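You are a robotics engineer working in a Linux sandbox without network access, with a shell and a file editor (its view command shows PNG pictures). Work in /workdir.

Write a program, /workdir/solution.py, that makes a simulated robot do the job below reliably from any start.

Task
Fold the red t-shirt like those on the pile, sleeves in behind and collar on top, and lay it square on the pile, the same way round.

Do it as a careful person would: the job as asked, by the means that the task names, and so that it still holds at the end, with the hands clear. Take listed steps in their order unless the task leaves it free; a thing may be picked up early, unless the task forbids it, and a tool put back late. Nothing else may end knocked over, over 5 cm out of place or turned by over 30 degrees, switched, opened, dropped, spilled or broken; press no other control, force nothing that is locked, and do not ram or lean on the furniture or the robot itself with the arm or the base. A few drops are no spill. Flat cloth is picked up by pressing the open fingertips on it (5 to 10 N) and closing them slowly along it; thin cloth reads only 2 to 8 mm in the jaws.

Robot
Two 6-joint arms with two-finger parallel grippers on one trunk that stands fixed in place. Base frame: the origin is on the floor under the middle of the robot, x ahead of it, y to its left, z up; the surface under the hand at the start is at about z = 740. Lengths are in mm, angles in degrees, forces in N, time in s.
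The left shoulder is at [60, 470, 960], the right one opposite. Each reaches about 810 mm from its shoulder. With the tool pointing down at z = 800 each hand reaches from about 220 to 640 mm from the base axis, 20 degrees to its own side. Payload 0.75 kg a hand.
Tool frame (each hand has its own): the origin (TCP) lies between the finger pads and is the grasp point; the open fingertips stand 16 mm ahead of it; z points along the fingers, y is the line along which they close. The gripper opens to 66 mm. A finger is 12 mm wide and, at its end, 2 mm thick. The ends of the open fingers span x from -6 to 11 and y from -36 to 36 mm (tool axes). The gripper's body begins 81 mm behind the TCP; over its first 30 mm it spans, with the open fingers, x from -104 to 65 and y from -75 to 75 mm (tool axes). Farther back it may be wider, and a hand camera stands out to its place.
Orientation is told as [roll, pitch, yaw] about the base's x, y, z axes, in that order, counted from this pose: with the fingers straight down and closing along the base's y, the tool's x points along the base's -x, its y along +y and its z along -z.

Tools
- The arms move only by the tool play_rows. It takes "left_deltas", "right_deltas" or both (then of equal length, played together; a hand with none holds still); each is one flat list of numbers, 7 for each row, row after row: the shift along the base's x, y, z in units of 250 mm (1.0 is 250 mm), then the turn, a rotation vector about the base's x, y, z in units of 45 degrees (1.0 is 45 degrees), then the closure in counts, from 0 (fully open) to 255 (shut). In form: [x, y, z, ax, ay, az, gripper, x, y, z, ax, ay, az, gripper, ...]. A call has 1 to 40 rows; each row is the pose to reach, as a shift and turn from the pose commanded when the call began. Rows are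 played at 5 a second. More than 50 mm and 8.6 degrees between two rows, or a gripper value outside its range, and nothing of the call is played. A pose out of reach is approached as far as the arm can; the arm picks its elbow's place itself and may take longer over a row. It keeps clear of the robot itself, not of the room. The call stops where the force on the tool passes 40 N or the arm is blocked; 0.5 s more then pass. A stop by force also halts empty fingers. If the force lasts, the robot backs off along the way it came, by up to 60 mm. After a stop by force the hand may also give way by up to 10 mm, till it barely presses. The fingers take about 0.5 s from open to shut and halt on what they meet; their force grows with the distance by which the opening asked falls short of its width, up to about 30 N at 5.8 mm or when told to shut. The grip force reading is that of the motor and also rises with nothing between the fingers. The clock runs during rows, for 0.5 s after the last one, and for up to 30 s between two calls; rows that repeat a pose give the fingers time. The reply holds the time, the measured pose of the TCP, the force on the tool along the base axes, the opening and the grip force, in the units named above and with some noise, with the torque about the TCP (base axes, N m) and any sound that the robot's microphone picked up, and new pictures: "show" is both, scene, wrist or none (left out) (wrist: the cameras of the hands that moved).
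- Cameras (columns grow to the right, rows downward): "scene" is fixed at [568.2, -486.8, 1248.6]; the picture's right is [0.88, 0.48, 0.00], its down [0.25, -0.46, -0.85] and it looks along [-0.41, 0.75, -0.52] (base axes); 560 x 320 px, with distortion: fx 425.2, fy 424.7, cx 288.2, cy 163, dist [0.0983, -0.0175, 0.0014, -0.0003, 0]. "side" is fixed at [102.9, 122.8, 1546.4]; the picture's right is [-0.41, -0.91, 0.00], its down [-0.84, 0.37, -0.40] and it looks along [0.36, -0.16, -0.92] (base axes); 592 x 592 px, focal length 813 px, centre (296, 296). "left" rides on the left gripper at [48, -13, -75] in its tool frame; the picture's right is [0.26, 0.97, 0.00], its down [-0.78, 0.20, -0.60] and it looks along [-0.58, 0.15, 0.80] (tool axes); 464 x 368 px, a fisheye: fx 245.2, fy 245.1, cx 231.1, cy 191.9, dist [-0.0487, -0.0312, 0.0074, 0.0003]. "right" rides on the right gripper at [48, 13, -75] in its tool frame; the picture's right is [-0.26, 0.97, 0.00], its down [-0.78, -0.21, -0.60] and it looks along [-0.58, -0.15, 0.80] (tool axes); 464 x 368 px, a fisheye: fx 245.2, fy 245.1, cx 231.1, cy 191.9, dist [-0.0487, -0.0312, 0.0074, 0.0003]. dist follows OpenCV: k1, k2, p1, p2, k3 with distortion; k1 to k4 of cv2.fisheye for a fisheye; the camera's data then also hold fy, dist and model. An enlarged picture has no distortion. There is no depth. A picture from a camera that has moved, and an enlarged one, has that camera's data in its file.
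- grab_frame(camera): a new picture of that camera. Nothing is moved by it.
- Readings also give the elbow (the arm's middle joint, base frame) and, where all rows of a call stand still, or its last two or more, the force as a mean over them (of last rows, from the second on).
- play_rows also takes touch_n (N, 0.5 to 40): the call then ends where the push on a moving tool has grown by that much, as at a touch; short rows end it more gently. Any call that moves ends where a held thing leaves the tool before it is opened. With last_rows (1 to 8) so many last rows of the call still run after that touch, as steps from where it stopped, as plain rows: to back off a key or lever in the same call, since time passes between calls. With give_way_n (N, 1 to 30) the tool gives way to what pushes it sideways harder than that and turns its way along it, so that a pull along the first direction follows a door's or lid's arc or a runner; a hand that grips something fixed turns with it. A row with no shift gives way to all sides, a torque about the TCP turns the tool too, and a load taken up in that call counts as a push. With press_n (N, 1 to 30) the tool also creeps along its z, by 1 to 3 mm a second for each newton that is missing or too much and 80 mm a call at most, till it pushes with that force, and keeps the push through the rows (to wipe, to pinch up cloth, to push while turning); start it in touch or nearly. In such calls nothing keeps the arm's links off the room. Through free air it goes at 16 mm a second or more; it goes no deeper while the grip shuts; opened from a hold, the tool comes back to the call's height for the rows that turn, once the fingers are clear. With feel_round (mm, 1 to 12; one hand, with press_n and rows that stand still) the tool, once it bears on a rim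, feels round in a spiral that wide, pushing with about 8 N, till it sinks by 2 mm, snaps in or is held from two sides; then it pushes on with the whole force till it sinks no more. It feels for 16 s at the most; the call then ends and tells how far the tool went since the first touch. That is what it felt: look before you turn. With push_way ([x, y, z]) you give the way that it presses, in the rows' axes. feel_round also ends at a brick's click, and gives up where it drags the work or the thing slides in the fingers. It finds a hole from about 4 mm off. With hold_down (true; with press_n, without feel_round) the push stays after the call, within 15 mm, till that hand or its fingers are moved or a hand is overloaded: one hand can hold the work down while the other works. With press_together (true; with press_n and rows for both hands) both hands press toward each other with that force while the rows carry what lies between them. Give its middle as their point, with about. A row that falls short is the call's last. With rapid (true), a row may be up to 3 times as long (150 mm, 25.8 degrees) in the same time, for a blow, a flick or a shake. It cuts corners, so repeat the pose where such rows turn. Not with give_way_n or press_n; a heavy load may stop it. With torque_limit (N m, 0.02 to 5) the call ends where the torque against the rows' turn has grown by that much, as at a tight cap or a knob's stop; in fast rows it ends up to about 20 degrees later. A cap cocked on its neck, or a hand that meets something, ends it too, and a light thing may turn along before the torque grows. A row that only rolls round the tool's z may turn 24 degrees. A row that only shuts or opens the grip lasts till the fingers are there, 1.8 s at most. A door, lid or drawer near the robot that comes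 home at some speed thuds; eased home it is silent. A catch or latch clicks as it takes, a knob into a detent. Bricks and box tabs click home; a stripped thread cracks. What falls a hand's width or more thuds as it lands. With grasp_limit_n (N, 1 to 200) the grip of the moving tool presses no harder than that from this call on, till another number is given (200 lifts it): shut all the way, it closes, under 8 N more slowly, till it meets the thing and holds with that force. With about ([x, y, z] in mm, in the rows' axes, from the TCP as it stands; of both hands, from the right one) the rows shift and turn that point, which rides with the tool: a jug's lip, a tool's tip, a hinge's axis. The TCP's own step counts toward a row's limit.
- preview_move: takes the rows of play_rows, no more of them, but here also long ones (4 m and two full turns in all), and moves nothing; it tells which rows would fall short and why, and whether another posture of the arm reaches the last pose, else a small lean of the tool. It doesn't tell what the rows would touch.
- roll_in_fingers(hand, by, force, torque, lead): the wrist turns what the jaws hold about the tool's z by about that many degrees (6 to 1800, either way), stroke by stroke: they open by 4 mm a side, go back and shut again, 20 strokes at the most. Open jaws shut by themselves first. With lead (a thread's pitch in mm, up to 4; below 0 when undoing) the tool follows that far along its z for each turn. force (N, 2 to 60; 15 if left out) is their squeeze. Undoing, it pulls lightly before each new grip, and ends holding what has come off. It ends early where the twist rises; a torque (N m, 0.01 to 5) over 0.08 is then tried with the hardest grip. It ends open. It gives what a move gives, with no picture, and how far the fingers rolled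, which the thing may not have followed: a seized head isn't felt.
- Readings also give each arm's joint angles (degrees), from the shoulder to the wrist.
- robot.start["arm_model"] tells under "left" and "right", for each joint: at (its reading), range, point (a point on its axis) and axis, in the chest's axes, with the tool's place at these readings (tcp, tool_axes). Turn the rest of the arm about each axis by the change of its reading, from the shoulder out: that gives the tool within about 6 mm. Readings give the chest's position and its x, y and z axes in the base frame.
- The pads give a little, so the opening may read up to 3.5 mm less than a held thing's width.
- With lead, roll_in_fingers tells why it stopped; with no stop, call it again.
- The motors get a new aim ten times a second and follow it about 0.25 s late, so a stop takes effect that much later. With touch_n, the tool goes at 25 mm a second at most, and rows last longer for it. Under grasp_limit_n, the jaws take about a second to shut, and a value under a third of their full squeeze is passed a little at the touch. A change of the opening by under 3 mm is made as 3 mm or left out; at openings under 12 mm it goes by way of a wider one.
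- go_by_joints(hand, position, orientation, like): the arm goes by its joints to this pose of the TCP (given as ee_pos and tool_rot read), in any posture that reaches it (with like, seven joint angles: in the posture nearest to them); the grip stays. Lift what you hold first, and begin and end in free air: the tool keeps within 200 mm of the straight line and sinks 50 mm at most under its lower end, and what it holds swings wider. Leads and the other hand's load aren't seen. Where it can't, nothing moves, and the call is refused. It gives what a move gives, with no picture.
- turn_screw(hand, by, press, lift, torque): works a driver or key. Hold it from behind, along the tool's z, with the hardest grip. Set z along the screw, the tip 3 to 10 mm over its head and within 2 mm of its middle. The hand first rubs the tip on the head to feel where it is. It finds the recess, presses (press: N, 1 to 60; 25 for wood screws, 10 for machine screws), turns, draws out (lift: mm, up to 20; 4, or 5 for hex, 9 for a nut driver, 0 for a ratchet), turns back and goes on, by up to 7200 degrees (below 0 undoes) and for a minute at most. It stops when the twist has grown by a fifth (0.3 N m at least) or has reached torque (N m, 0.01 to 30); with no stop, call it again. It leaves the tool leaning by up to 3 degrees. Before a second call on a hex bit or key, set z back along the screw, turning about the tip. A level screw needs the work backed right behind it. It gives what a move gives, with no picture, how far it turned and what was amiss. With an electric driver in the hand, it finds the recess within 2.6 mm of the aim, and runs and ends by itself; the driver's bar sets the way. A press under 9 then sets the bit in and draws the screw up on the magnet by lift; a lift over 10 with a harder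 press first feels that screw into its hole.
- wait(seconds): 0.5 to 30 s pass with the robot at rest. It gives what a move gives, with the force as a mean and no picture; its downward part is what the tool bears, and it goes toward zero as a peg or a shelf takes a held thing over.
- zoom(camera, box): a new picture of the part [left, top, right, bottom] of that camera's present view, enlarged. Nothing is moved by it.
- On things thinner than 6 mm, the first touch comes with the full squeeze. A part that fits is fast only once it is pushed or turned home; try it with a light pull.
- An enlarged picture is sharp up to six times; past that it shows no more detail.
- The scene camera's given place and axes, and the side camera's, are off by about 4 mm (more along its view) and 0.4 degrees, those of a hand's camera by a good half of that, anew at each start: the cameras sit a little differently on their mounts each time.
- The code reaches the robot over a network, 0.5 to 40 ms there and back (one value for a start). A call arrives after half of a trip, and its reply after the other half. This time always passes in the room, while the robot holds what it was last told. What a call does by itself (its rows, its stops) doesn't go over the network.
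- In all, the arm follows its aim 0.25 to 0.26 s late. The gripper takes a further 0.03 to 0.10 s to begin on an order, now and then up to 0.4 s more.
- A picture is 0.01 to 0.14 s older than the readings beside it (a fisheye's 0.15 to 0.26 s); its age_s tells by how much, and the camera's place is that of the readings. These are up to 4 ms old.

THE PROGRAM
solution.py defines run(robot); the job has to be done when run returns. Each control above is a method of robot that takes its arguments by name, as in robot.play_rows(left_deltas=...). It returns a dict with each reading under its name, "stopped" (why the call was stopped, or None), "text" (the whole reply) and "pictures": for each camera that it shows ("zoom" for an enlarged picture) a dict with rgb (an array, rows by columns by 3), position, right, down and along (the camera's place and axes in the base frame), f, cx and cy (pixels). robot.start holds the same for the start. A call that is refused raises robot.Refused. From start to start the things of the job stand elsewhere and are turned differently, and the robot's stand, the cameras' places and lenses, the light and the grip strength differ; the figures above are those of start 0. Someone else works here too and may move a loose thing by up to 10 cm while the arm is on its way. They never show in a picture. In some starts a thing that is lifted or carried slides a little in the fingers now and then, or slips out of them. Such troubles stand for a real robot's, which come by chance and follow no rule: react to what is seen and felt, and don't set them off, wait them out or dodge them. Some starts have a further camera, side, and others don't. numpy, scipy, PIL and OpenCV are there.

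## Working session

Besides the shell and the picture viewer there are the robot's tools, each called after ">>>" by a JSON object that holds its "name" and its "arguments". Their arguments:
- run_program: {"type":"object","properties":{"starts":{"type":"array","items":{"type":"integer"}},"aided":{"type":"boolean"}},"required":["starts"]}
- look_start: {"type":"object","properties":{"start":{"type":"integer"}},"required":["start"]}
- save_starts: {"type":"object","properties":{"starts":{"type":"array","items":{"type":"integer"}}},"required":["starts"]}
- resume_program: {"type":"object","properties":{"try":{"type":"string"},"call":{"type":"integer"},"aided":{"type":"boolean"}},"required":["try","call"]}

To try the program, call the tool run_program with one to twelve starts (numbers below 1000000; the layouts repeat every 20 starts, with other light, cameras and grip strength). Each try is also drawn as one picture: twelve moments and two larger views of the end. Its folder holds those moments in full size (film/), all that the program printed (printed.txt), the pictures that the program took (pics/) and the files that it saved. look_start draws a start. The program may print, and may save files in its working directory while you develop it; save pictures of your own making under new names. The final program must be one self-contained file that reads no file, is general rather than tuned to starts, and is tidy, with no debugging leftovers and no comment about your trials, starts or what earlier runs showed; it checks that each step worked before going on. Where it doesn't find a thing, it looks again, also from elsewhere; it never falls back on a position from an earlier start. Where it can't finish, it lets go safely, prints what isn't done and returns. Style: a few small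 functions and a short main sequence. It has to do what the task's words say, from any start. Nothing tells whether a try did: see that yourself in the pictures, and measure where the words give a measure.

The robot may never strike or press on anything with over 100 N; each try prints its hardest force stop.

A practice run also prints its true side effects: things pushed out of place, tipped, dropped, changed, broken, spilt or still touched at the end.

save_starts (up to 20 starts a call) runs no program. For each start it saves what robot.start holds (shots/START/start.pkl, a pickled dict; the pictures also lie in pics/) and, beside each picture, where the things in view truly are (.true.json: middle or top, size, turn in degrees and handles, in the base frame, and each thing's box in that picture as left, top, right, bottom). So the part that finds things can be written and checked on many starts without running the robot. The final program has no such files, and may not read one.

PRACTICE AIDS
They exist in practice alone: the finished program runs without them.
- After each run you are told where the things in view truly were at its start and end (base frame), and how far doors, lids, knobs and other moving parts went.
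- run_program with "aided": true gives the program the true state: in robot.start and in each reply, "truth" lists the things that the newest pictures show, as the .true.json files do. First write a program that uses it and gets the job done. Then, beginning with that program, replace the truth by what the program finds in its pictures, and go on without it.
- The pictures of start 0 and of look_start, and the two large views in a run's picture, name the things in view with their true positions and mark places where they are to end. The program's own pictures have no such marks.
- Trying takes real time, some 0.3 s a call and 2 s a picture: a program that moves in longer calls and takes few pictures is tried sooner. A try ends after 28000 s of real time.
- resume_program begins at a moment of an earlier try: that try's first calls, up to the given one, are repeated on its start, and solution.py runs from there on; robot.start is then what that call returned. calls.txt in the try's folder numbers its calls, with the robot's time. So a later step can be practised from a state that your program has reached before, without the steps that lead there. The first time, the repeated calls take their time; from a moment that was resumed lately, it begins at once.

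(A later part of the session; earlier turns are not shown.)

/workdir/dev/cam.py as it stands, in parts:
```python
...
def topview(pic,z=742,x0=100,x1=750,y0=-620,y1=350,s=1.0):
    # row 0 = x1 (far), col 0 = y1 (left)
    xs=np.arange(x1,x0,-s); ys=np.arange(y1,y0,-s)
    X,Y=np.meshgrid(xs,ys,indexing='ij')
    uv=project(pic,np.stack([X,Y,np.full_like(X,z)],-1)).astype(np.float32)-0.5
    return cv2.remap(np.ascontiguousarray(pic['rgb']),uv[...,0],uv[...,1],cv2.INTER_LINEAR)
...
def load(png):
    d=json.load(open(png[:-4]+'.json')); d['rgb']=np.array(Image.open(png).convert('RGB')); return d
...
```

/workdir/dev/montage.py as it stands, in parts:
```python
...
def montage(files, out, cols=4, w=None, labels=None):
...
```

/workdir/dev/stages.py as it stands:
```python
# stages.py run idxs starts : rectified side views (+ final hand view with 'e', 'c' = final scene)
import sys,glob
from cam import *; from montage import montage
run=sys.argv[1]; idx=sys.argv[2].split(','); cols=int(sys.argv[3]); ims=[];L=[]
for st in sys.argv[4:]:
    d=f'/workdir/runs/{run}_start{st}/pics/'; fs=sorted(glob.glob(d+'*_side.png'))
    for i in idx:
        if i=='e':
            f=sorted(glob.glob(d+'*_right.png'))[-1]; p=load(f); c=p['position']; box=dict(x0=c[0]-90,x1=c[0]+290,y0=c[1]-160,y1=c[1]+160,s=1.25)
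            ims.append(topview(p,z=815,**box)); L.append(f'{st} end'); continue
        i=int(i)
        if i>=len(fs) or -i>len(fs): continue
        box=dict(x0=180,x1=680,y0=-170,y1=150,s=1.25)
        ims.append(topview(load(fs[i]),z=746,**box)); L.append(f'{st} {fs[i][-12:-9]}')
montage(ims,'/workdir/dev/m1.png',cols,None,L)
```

>>> {"name": "run_program", "arguments": {"starts": [19,59,119,139,39,1,11,13,17,29,24,14], "aided": true}}

```text
start 19: the program ran to its end; ended at 180 s after 105 calls; force stops 0; side effects: give tee is still touched; picture: runs/010_start19/film.png
truly, at the start (base frame, mm): red t-shirt middle [421.0, 0.0, 742.0], its own corners (two of the hem, then the upper outer ends) [[189.0, -167.0, 742.0], [190.0, 166.0, 742.0], [536.0, 252.0, 743.0], [536.0, -253.0, 743.0]], the middle of its top edge [624.0, 0.0, 742.0], 100% lying open; folded red t-shirt middle [374.0, -435.0, 792.0], turned -108.0 degrees; folded red t-shirt middle [379.0, -434.0, 771.0], turned -107.0 degrees; folded red t-shirt middle [372.0, -437.0, 750.0], turned -110.0 degrees
truly, at the end (base frame, mm): red t-shirt middle [406.0, 11.0, 752.0], its own corners (two of the hem, then the upper outer ends) [[554.0, 70.0, 758.0], [524.0, -71.0, 760.0], [366.0, -58.0, 753.0], [384.0, -38.0, 766.0]], the middle of its top edge [475.0, -43.0, 753.0], 34% lying open; folded red t-shirt middle [379.0, -434.0, 771.0], turned -107.0 degrees; folded red t-shirt middle [372.0, -437.0, 750.0], turned -110.0 degrees; folded red t-shirt middle [374.0, -435.0, 792.0], turned -108.0 degrees
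ABORT pinch

start 59: the program ran to its end; ended at 95 s after 57 calls; force stops 0; side effects: none; picture: runs/010_start59/film.png
truly, at the start (base frame, mm): red t-shirt middle [421.0, 0.0, 742.0], its own corners (two of the hem, then the upper outer ends) [[189.0, -167.0, 742.0], [190.0, 166.0, 742.0], [536.0, 252.0, 743.0], [536.0, -253.0, 743.0]], the middle of its top edge [624.0, 0.0, 742.0], 100% lying open; folded red t-shirt middle [374.0, -435.0, 792.0], turned -108.0 degrees; folded red t-shirt middle [379.0, -434.0, 771.0], turned -107.0 degrees; folded red t-shirt middle [372.0, -437.0, 750.0], turned -110.0 degrees
truly, at the end (base frame, mm): red t-shirt middle [470.0, 17.0, 748.0], its own corners (two of the hem, then the upper outer ends) [[689.0, -34.0, 755.0], [646.0, -122.0, 759.0], [403.0, 96.0, 767.0], [350.0, 47.0, 752.0]], the middle of its top edge [296.0, 115.0, 742.0], 55% lying open; folded red t-shirt middle [379.0, -434.0, 771.0], turned -107.0 degrees; folded red t-shirt middle [374.0, -435.0, 792.0], turned -108.0 degrees; folded red t-shirt middle [372.0, -437.0, 750.0], turned -110.0 degrees
ABORT reach for pinch

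start 119: the program ran to its end; ended at 105 s after 68 calls; force stops 0; side effects: none; picture: runs/010_start119/film.png
truly, at the start (base frame, mm): red t-shirt middle [421.0, 0.0, 742.0], its own corners (two of the hem, then the upper outer ends) [[189.0, -167.0, 742.0], [190.0, 166.0, 742.0], [536.0, 252.0, 743.0], [536.0, -253.0, 743.0]], the middle of its top edge [624.0, 0.0, 742.0], 100% lying open; folded red t-shirt middle [374.0, -435.0, 792.0], turned -108.0 degrees; folded red t-shirt middle [379.0, -434.0, 771.0], turned -107.0 degrees; folded red t-shirt middle [372.0, -437.0, 750.0], turned -110.0 degrees
truly, at the end (base frame, mm): red t-shirt middle [445.0, 5.0, 747.0], its own corners (two of the hem, then the upper outer ends) [[668.0, 49.0, 759.0], [666.0, -43.0, 756.0], [343.0, 49.0, 762.0], [333.0, -39.0, 752.0]], the middle of its top edge [246.0, 10.0, 742.0], 57% lying open; folded red t-shirt middle [379.0, -434.0, 771.0], turned -107.0 degrees; folded red t-shirt middle [372.0, -437.0, 750.0], turned -110.0 degrees; folded red t-shirt middle [374.0, -435.0, 792.0], turned -108.0 degrees
ABORT press

start 139: the program ran to its end; ended at 92 s after 61 calls; force stops 0; side effects: give tee is still touched; picture: runs/010_start139/film.png
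truly, at the start (base frame, mm): red t-shirt middle [421.0, 0.0, 742.0], its own corners (two of the hem, then the upper outer ends) [[189.0, -167.0, 742.0], [190.0, 166.0, 742.0], [536.0, 252.0, 743.0], [536.0, -253.0, 743.0]], the middle of its top edge [624.0, 0.0, 742.0], 100% lying open; folded red t-shirt middle [374.0, -435.0, 792.0], turned -108.0 degrees; folded red t-shirt middle [379.0, -434.0, 771.0], turned -107.0 degrees; folded red t-shirt middle [372.0, -437.0, 750.0], turned -110.0 degrees
truly, at the end (base frame, mm): red t-shirt middle [454.0, -1.0, 747.0], its own corners (two of the hem, then the upper outer ends) [[674.0, 60.0, 756.0], [680.0, -46.0, 756.0], [347.0, 37.0, 765.0], [329.0, -28.0, 757.0]], the middle of its top edge [254.0, -8.0, 742.0], 56% lying open; folded red t-shirt middle [379.0, -434.0, 771.0], turned -107.0 degrees; folded red t-shirt middle [372.0, -437.0, 750.0], turned -110.0 degrees; folded red t-shirt middle [374.0, -435.0, 792.0], turned -108.0 degrees
ABORT press

start 39: the program ran to its end; ended at 131 s after 75 calls; force stops 0; side effects: give tee is still touched; picture: runs/010_start39/film.png
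truly, at the start (base frame, mm): red t-shirt middle [421.0, 0.0, 742.0], its own corners (two of the hem, then the upper outer ends) [[189.0, -167.0, 742.0], [190.0, 166.0, 742.0], [536.0, 252.0, 743.0], [536.0, -253.0, 743.0]], the middle of its top edge [624.0, 0.0, 742.0], 100% lying open; folded red t-shirt middle [374.0, -435.0, 792.0], turned -108.0 degrees; folded red t-shirt middle [379.0, -434.0, 771.0], turned -107.0 degrees; folded red t-shirt middle [372.0, -437.0, 750.0], turned -110.0 degrees
truly, at the end (base frame, mm): red t-shirt middle [461.0, 51.0, 748.0], its own corners (two of the hem, then the upper outer ends) [[651.0, 90.0, 754.0], [664.0, -13.0, 754.0], [395.0, 110.0, 769.0], [347.0, 43.0, 754.0]], the middle of its top edge [287.0, 116.0, 742.0], 50% lying open
ABORT pinch

start 1: the program ran to its end; ended at 74 s after 50 calls; force stops 0; side effects: none; picture: runs/010_start1/film.png
truly, at the start (base frame, mm): red t-shirt middle [421.0, 0.0, 742.0], its own corners (two of the hem, then the upper outer ends) [[189.0, -167.0, 742.0], [190.0, 166.0, 742.0], [536.0, 252.0, 743.0], [536.0, -253.0, 743.0]], the middle of its top edge [624.0, 0.0, 742.0], 100% lying open; folded red t-shirt middle [376.0, -444.0, 792.0], turned -85.0 degrees; folded red t-shirt middle [383.0, -434.0, 771.0], turned -84.0 degrees; folded red t-shirt middle [378.0, -443.0, 750.0], turned -86.0 degrees
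truly, at the end (base frame, mm): red t-shirt middle [433.0, -12.0, 747.0], its own corners (two of the hem, then the upper outer ends) [[202.0, -68.0, 755.0], [212.0, 42.0, 756.0], [552.0, -54.0, 765.0], [539.0, 0.0, 763.0]], the middle of its top edge [633.0, -18.0, 742.0], 54% lying open
ABORT slide

start 11: the program ran to its end; ended at 91 s after 64 calls; force stops 1, the hardest at 40 N; side effects: give tee is still touched; picture: runs/010_start11/film.png
truly, at the start (base frame, mm): red t-shirt middle [421.0, 0.0, 742.0], its own corners (two of the hem, then the upper outer ends) [[190.0, -167.0, 742.0], [190.0, 166.0, 742.0], [536.0, 252.0, 743.0], [536.0, -252.0, 743.0]], the middle of its top edge [624.0, 0.0, 742.0], 100% lying open; folded red t-shirt middle [404.0, -440.0, 792.0], turned -63.0 degrees; folded red t-shirt middle [406.0, -437.0, 771.0], turned -62.0 degrees; folded red t-shirt middle [405.0, -446.0, 750.0], turned -64.0 degrees
truly, at the end (base frame, mm): red t-shirt middle [469.0, 31.0, 749.0], its own corners (two of the hem, then the upper outer ends) [[620.0, 205.0, 751.0], [691.0, 110.0, 756.0], [357.0, -3.0, 764.0], [402.0, -67.0, 749.0]], the middle of its top edge [308.0, -83.0, 750.0], 56% lying open; folded red t-shirt middle [406.0, -437.0, 771.0], turned -62.0 degrees; folded red t-shirt middle [404.0, -440.0, 792.0], turned -63.0 degrees; folded red t-shirt middle [405.0, -446.0, 750.0], turned -64.0 degrees
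ABORT up

start 13: the program ran to its end; ended at 146 s after 103 calls; force stops 0; side effects: none; picture: runs/010_start13/film.png
truly, at the start (base frame, mm): red t-shirt middle [421.0, 0.0, 742.0], its own corners (two of the hem, then the upper outer ends) [[189.0, -167.0, 742.0], [190.0, 166.0, 742.0], [536.0, 252.0, 743.0], [536.0, -253.0, 743.0]], the middle of its top edge [624.0, 0.0, 742.0], 100% lying open; folded red t-shirt middle [386.0, -448.0, 792.0], turned -65.0 degrees; folded red t-shirt middle [389.0, -445.0, 771.0], turned -64.0 degrees; folded red t-shirt middle [387.0, -453.0, 750.0], turned -66.0 degrees
truly, at the end (base frame, mm): red t-shirt middle [371.0, -446.0, 808.0], its own corners (two of the hem, then the upper outer ends) [[474.0, -320.0, 775.0], [535.0, -459.0, 790.0], [344.0, -559.0, 820.0], [348.0, -406.0, 808.0]], the middle of its top edge [444.0, -442.0, 808.0], 35% lying open; folded red t-shirt middle [379.0, -465.0, 792.0], turned -68.0 degrees; folded red t-shirt middle [388.0, -446.0, 771.0], turned -64.0 degrees; folded red t-shirt middle [387.0, -453.0, 750.0], turned -66.0 degrees

start 17: the program ran to its end; ended at 143 s after 97 calls; force stops 0; side effects: none; picture: runs/010_start17/film.png
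truly, at the start (base frame, mm): red t-shirt middle [421.0, 0.0, 742.0], its own corners (two of the hem, then the upper outer ends) [[189.0, -167.0, 742.0], [190.0, 166.0, 742.0], [536.0, 252.0, 743.0], [536.0, -253.0, 743.0]], the middle of its top edge [624.0, 0.0, 742.0], 100% lying open; folded red t-shirt middle [462.0, -462.0, 792.0], turned -107.0 degrees; folded red t-shirt middle [467.0, -461.0, 771.0], turned -106.0 degrees; folded red t-shirt middle [460.0, -464.0, 750.0], turned -109.0 degrees
truly, at the end (base frame, mm): red t-shirt middle [403.0, -436.0, 797.0], its own corners (two of the hem, then the upper outer ends) [[542.0, -416.0, 812.0], [528.0, -526.0, 820.0], [349.0, -515.0, 791.0], [372.0, -434.0, 802.0]], the middle of its top edge [463.0, -469.0, 808.0], 29% lying open; folded red t-shirt middle [487.0, -493.0, 792.0], turned -94.0 degrees; folded red t-shirt middle [472.0, -471.0, 771.0], turned -103.0 degrees; folded red t-shirt middle [462.0, -468.0, 750.0], turned -107.0 degrees

start 29: the program ran to its end; ended at 162 s after 103 calls; force stops 0; side effects: none; picture: runs/010_start29/film.png
truly, at the start (base frame, mm): red t-shirt middle [421.0, 0.0, 742.0], its own corners (two of the hem, then the upper outer ends) [[189.0, -167.0, 742.0], [190.0, 166.0, 742.0], [536.0, 252.0, 743.0], [536.0, -253.0, 743.0]], the middle of its top edge [624.0, 0.0, 742.0], 100% lying open; folded red t-shirt middle [342.0, -442.0, 792.0], turned -74.0 degrees; folded red t-shirt middle [347.0, -434.0, 771.0], turned -73.0 degrees; folded red t-shirt middle [344.0, -439.0, 750.0], turned -76.0 degrees
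truly, at the end (base frame, mm): red t-shirt middle [316.0, -412.0, 801.0], its own corners (two of the hem, then the upper outer ends) [[436.0, -323.0, 773.0], [466.0, -432.0, 813.0], [343.0, -506.0, 812.0], [284.0, -381.0, 799.0]], the middle of its top edge [392.0, -397.0, 815.0], 31% lying open; folded red t-shirt middle [341.0, -460.0, 792.0], turned -72.0 degrees; folded red t-shirt middle [347.0, -435.0, 771.0], turned -73.0 degrees; folded red t-shirt middle [343.0, -440.0, 750.0], turned -76.0 degrees

start 24: the program ran to its end; ended at 137 s after 97 calls; force stops 0; side effects: none; picture: runs/010_start24/film.png
truly, at the start (base frame, mm): red t-shirt middle [421.0, 0.0, 742.0], its own corners (two of the hem, then the upper outer ends) [[189.0, -167.0, 742.0], [190.0, 166.0, 742.0], [536.0, 252.0, 743.0], [536.0, -253.0, 743.0]], the middle of its top edge [624.0, 0.0, 742.0], 100% lying open; folded red t-shirt middle [390.0, -422.0, 792.0], turned -117.0 degrees; folded red t-shirt middle [395.0, -416.0, 771.0], turned -116.0 degrees; folded red t-shirt middle [387.0, -419.0, 750.0], turned -119.0 degrees
truly, at the end (base frame, mm): red t-shirt middle [395.0, -334.0, 789.0], its own corners (two of the hem, then the upper outer ends) [[444.0, -172.0, 752.0], [529.0, -242.0, 756.0], [436.0, -401.0, 803.0], [433.0, -321.0, 776.0]], the middle of its top edge [457.0, -433.0, 804.0], 40% lying open; folded red t-shirt middle [390.0, -422.0, 792.0], turned -117.0 degrees; folded red t-shirt middle [395.0, -416.0, 771.0], turned -116.0 degrees; folded red t-shirt middle [387.0, -419.0, 750.0], turned -119.0 degrees

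start 14: the program ran to its end; ended at 86 s after 51 calls; force stops 0; side effects: give tee is still touched; picture: runs/010_start14/film.png
truly, at the start (base frame, mm): red t-shirt middle [421.0, 0.0, 742.0], its own corners (two of the hem, then the upper outer ends) [[189.0, -167.0, 742.0], [190.0, 166.0, 742.0], [536.0, 252.0, 743.0], [536.0, -253.0, 743.0]], the middle of its top edge [624.0, 0.0, 742.0], 100% lying open; folded red t-shirt middle [442.0, -400.0, 792.0], turned -114.0 degrees; folded red t-shirt middle [447.0, -396.0, 771.0], turned -113.0 degrees; folded red t-shirt middle [439.0, -397.0, 750.0], turned -115.0 degrees
truly, at the end (base frame, mm): red t-shirt middle [484.0, 41.0, 748.0], its own corners (two of the hem, then the upper outer ends) [[694.0, 64.0, 753.0], [683.0, -53.0, 762.0], [400.0, 106.0, 759.0], [361.0, 42.0, 752.0]], the middle of its top edge [304.0, 121.0, 742.0], 51% lying open; folded red t-shirt middle [447.0, -396.0, 771.0], turned -113.0 degrees; folded red t-shirt middle [439.0, -397.0, 750.0], turned -115.0 degrees; folded red t-shirt middle [442.0, -400.0, 792.0], turned -114.0 degrees
ABORT slide
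```

```bash
cd /workdir; for s in 19 59 119 139 39 1 11 14; do echo "== $s"; grep -E "^pinch" runs/010_start$s/log.txt | cut -d'{' -f1 | tr '\n' ';'; echo; tail -5 runs/010_start$s/log.txt | cut -c1-330; done; cd dev; cat > lefts.py <<'E'
import sys,glob
from cam import *; from montage import montage
run=sys.argv[1]; ims=[];L=[]
for st in sys.argv[3:]:
    d=f'/workdir/runs/{run}_start{st}/pics/'
    n=int(sys.argv[2])
    for f in sorted(glob.glob(d+'*_left.png'))[-n-1:-1]:
        ims.append(load(f)['rgb'][20:300,70:400]); L.append(f'{st} {f[-12:-9]}')
    f=sorted(glob.glob(d+'*_right.png'))[-1]; p=load(f); c=p['position']
    ims.append(topview(p,z=815,x0=c[0]-140,x1=c[0]+240,y0=c[1]-220,y1=c[1]+220,s=1.35)); L.append('end')
montage(ims,'/workdir/dev/m2.png',n+1,300,L)
E
python3 lefts.py 010 4 13 17 29 24; sed -i 's/box=dict(x0=180,x1=680,y0=-170,y1=150,s=1.25)/box=dict(x0=180,x1=720,y0=-200,y1=200,s=1.55)/' stages.py; python3 stages.py 010 5,6,8 6 13 17 29 24 19 119 139 39
```

```text
== 19
pinch right 0 2.3 ;pinch left 0 2.0 ;pinch left 0 3.9 ;pinch right 0 2.0 ;pinch left 0 0.0 ;pinch right 0 3.1 ;pinch left 1 0.0 ;pinch left 2 3.5 ;pinch right 0 0.0 ;pinch right 1 0.0 ;pinch right 2 0.0 ;
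  pinch:406 t=177.1/1517 r aim=[488.2 -97.8 743.2] lag=[-3.3 -6.6  0.6] F=[-7.9, -5.9, 5.0] gap=65.5
  pinch:407 t=178.8/1525 r aim=[483.3 -89.3 739. ] lag=[ 0.1 -7.   0.7] F=[-5.0, -4.6, 3.5] gap=0.0
  pinch:408 t=179.7/1530 r aim=[482.  -95.4 751. ] lag=[ -2.9  -4.1 -10.9] F=[5.5, 4.4, -0.5] gap=0.0
pinch right 2 0.0 {'gap': 56, 'bite': 42, 'tilt': 12, 'stay': 0.3}
ABORT pinch
== 59
pinch right 0 2.3 ;pinch left 0 2.3 ;pinch left 0 2.3 ;pinch right 0 2.0 ;
survey [ 676.6  -98.2 -209.3] {'right': array([109.2,  75.2,  18.2]), 'left': array([ 86.2, 108.8,  -2.7])} seen 0.89 [array([ 0.6, -0.9, -6.7]), array([ 0.6, -2.4, -2.1])]
  pinch:396 t=94.6/986 l aim=[505.3 -38.9 829.5] lag=[0. 0. 0.] F=[-0.8, 2.2, -0.7] gap=4.0
  pinch:396 t=94.6/986 r aim=[319.2  91.7 840.2] lag=[0. 0. 0.] F=[-1.3, -3.2, -0.6] gap=4.0
   >> ['left hand out of reach, approached as far as the arm can: row 1 (row 1: the arm would meet the other arm; short by 9.0 mm and 4.0 degrees)', 'right hand out of reach, approached as far as the arm can: row 1 (row 1: the arm would meet the other arm; short by 4.0 mm and 2.0 degrees)', "left joints allow a turn about the to
ABORT reach for pinch
== 119
pinch right 0 2.4 ;pinch left 0 2.4 ;pinch left 0 2.4 ;pinch right 0 2.1 ;pinch left 0 0.0 ;pinch right 0 1.0 ;
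  pinch:403 t=104.1/1060 r aim=[258.9 -76.4 759.4] lag=[ 2.1 -1.1  5.4] F=[0.4, 0.9, 1.3] gap=45.8
  pinch:406 t=104.8/1063 l aim=[258.9  94.3 758.6] lag=[0. 0. 0.] F=[1.2, -0.9, 1.8] gap=45.8
  pinch:406 t=104.8/1063 r aim=[260.9 -77.7 758.4] lag=[0. 0. 0.] F=[0.6, 0.8, 0.0] gap=45.8
   >> ["right hand out of reach, approached as far as the arm can: row 1 (row 1: the arm would meet the robot's body; short by 4.0 mm and 0.0 degrees)", "left joints allow a turn about the tool's z of: [0.0, 0.0]", "right joints allow a turn about the tool's z of: [20.0, -330.0]"]
ABORT press
== 139
pinch right 0 2.3 ;pinch left 0 2.3 ;pinch left 0 2.3 ;pinch right 0 3.1 ;
  pinch:403 t=91.0/891 r aim=[262.5 -89.8 758. ] lag=[1.7 0.2 4.6] F=[0.3, 1.9, 0.8] gap=40.2
  pinch:406 t=91.9/899 l aim=[256.6  66.3 754.3] lag=[0. 0. 0.] F=[0.1, -0.1, 1.9] gap=40.2
  pinch:406 t=91.9/899 r aim=[263.4 -92.2 742.9] lag=[0. 0. 0.] F=[0.7, 0.9, 3.2] gap=40.2
   >> ["left hand out of reach, approached as far as the arm can: row 2 (row 2: the arm would meet the robot's body; short by 10.0 mm and 0.0 degrees)", "left joints allow a turn about the tool's z of: [200.0, -10.0]", "right joints allow a turn about the tool's z of: [20.0, -320.0]"]
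ABORT press
== 39
pinch right 0 3.1 ;pinch left 0 2.7 ;pinch left 0 2.2 ;pinch right 0 1.9 ;pinch left 0 0.0 ;pinch right 0 1.8 ;pinch left 1 0.0 ;pinch left 2 0.0 ;
  pinch:406 t=118.0/1149 l aim=[348.9 191.  736.5] lag=[-0.2  0.4  6.9] F=[0.6, -1.3, 1.3] gap=45.9
  pinch:407 t=129.8/1250 l aim=[348.9 191.  736.5] lag=[0.6 0.2 6.2] F=[1.4, 0.2, 4.6] gap=0.0
  pinch:408 t=130.7/1258 l aim=[347.4 191.9 751. ] lag=[-2.   3.  -2.7] F=[3.3, -1.8, -2.9] gap=0.0
pinch left 2 0.0 {'gap': 34, 'bite': 20, 'tilt': 3, 'stay': 0}
ABORT pinch
== 1
pinch right 0 2.5 ;pinch left 0 2.2 ;pinch left 0 2.5 ;pinch right 0 2.2 ;
survey [196.4   0.4  -2.6] {'right': array([107.7,  83.7,   9.4]), 'left': array([92.6, 91.4,  8.7])} seen 1.0 [array([ 3.7,  0.8, -2.9]), array([ 1.9, -2.5,  4.9])]
  slide:376 t=73.9/761 l aim=[310.    6.9 770.4] lag=[0. 0. 0.] F=[-0.7, -1.5, 1.2] gap=0.0
  slide:376 t=73.9/761 r aim=[605.3 -16.1 776.2] lag=[0. 0. 0.] F=[0.5, 0.4, 1.6] gap=0.0
   >> ['right hand out of reach, approached as far as the arm can: row 15 (row 15: joint 2 at its end (1 is at the shoulder); short by 10.0 mm and 0.0 degrees)', "left joints allow a turn about the tool's z of: [310.0, -30.0]", "right joints allow a turn about the tool's z of: [210.0, -130.0]"]
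ABORT slide
== 11
pinch right 0 2.4 ;pinch left 0 2.7 ;pinch left 0 2.4 ;pinch right 0 2.4 ;pinch left 0 2.7 ;pinch right 0 1.9 ;
pinch right 0 1.9 {'gap': 40, 'bite': 26, 'tilt': 3, 'stay': 0}
  fold_collar:507 t=90.8/868 l aim=[282.5  -7.7 787.8] lag=[0. 0. 0.] F=[1.5, -2.1, -2.6] gap=2.7
  fold_collar:507 t=90.8/868 r aim=[ 370.8 -134.4  789.4] lag=[0. 0. 0.] F=[-0.1, -0.1, -3.1] gap=0.0
   >> ["left joints allow a turn about the tool's z of: [340.0, 0.0]", "right joints allow a turn about the tool's z of: [80.0, -260.0]", 'stops so far: 1, the hardest at 40 N', 'stopped in row 4 (right hand): the held thing left the tool; the commanded pose is now the measured one']
ABORT up
== 14
pinch right 0 2.5 ;pinch left 0 2.2 ;pinch left 0 2.5 ;pinch right 0 3.6 ;
survey [199.8 -15.2   1.1] {'right': array([99.3, 85. ,  6.7]), 'left': array([ 79.1, 110.4,  10.3])} seen 0.92 [array([-4.4, -0.2,  3.2]), array([-5.3, -1.6,  6.2])]
  slide:376 t=85.9/921 l aim=[521.4 -26.2 741.2] lag=[0. 0. 0.] F=[0.8, -0.1, 3.7] gap=0.0
  slide:376 t=85.9/921 r aim=[327.8  97.9 742.8] lag=[0. 0. 0.] F=[-1.0, -2.2, 6.0] gap=0.0
   >> ['left hand out of reach, approached as far as the arm can: row 35 (row 35: the arm would meet the other arm; short by 6.0 mm and 2.0 degrees)', "left joints allow a turn about the tool's z of: [0.0, -260.0]", "right joints allow a turn about the tool's z of: [10.0, -50.0]"]
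ABORT slide
```

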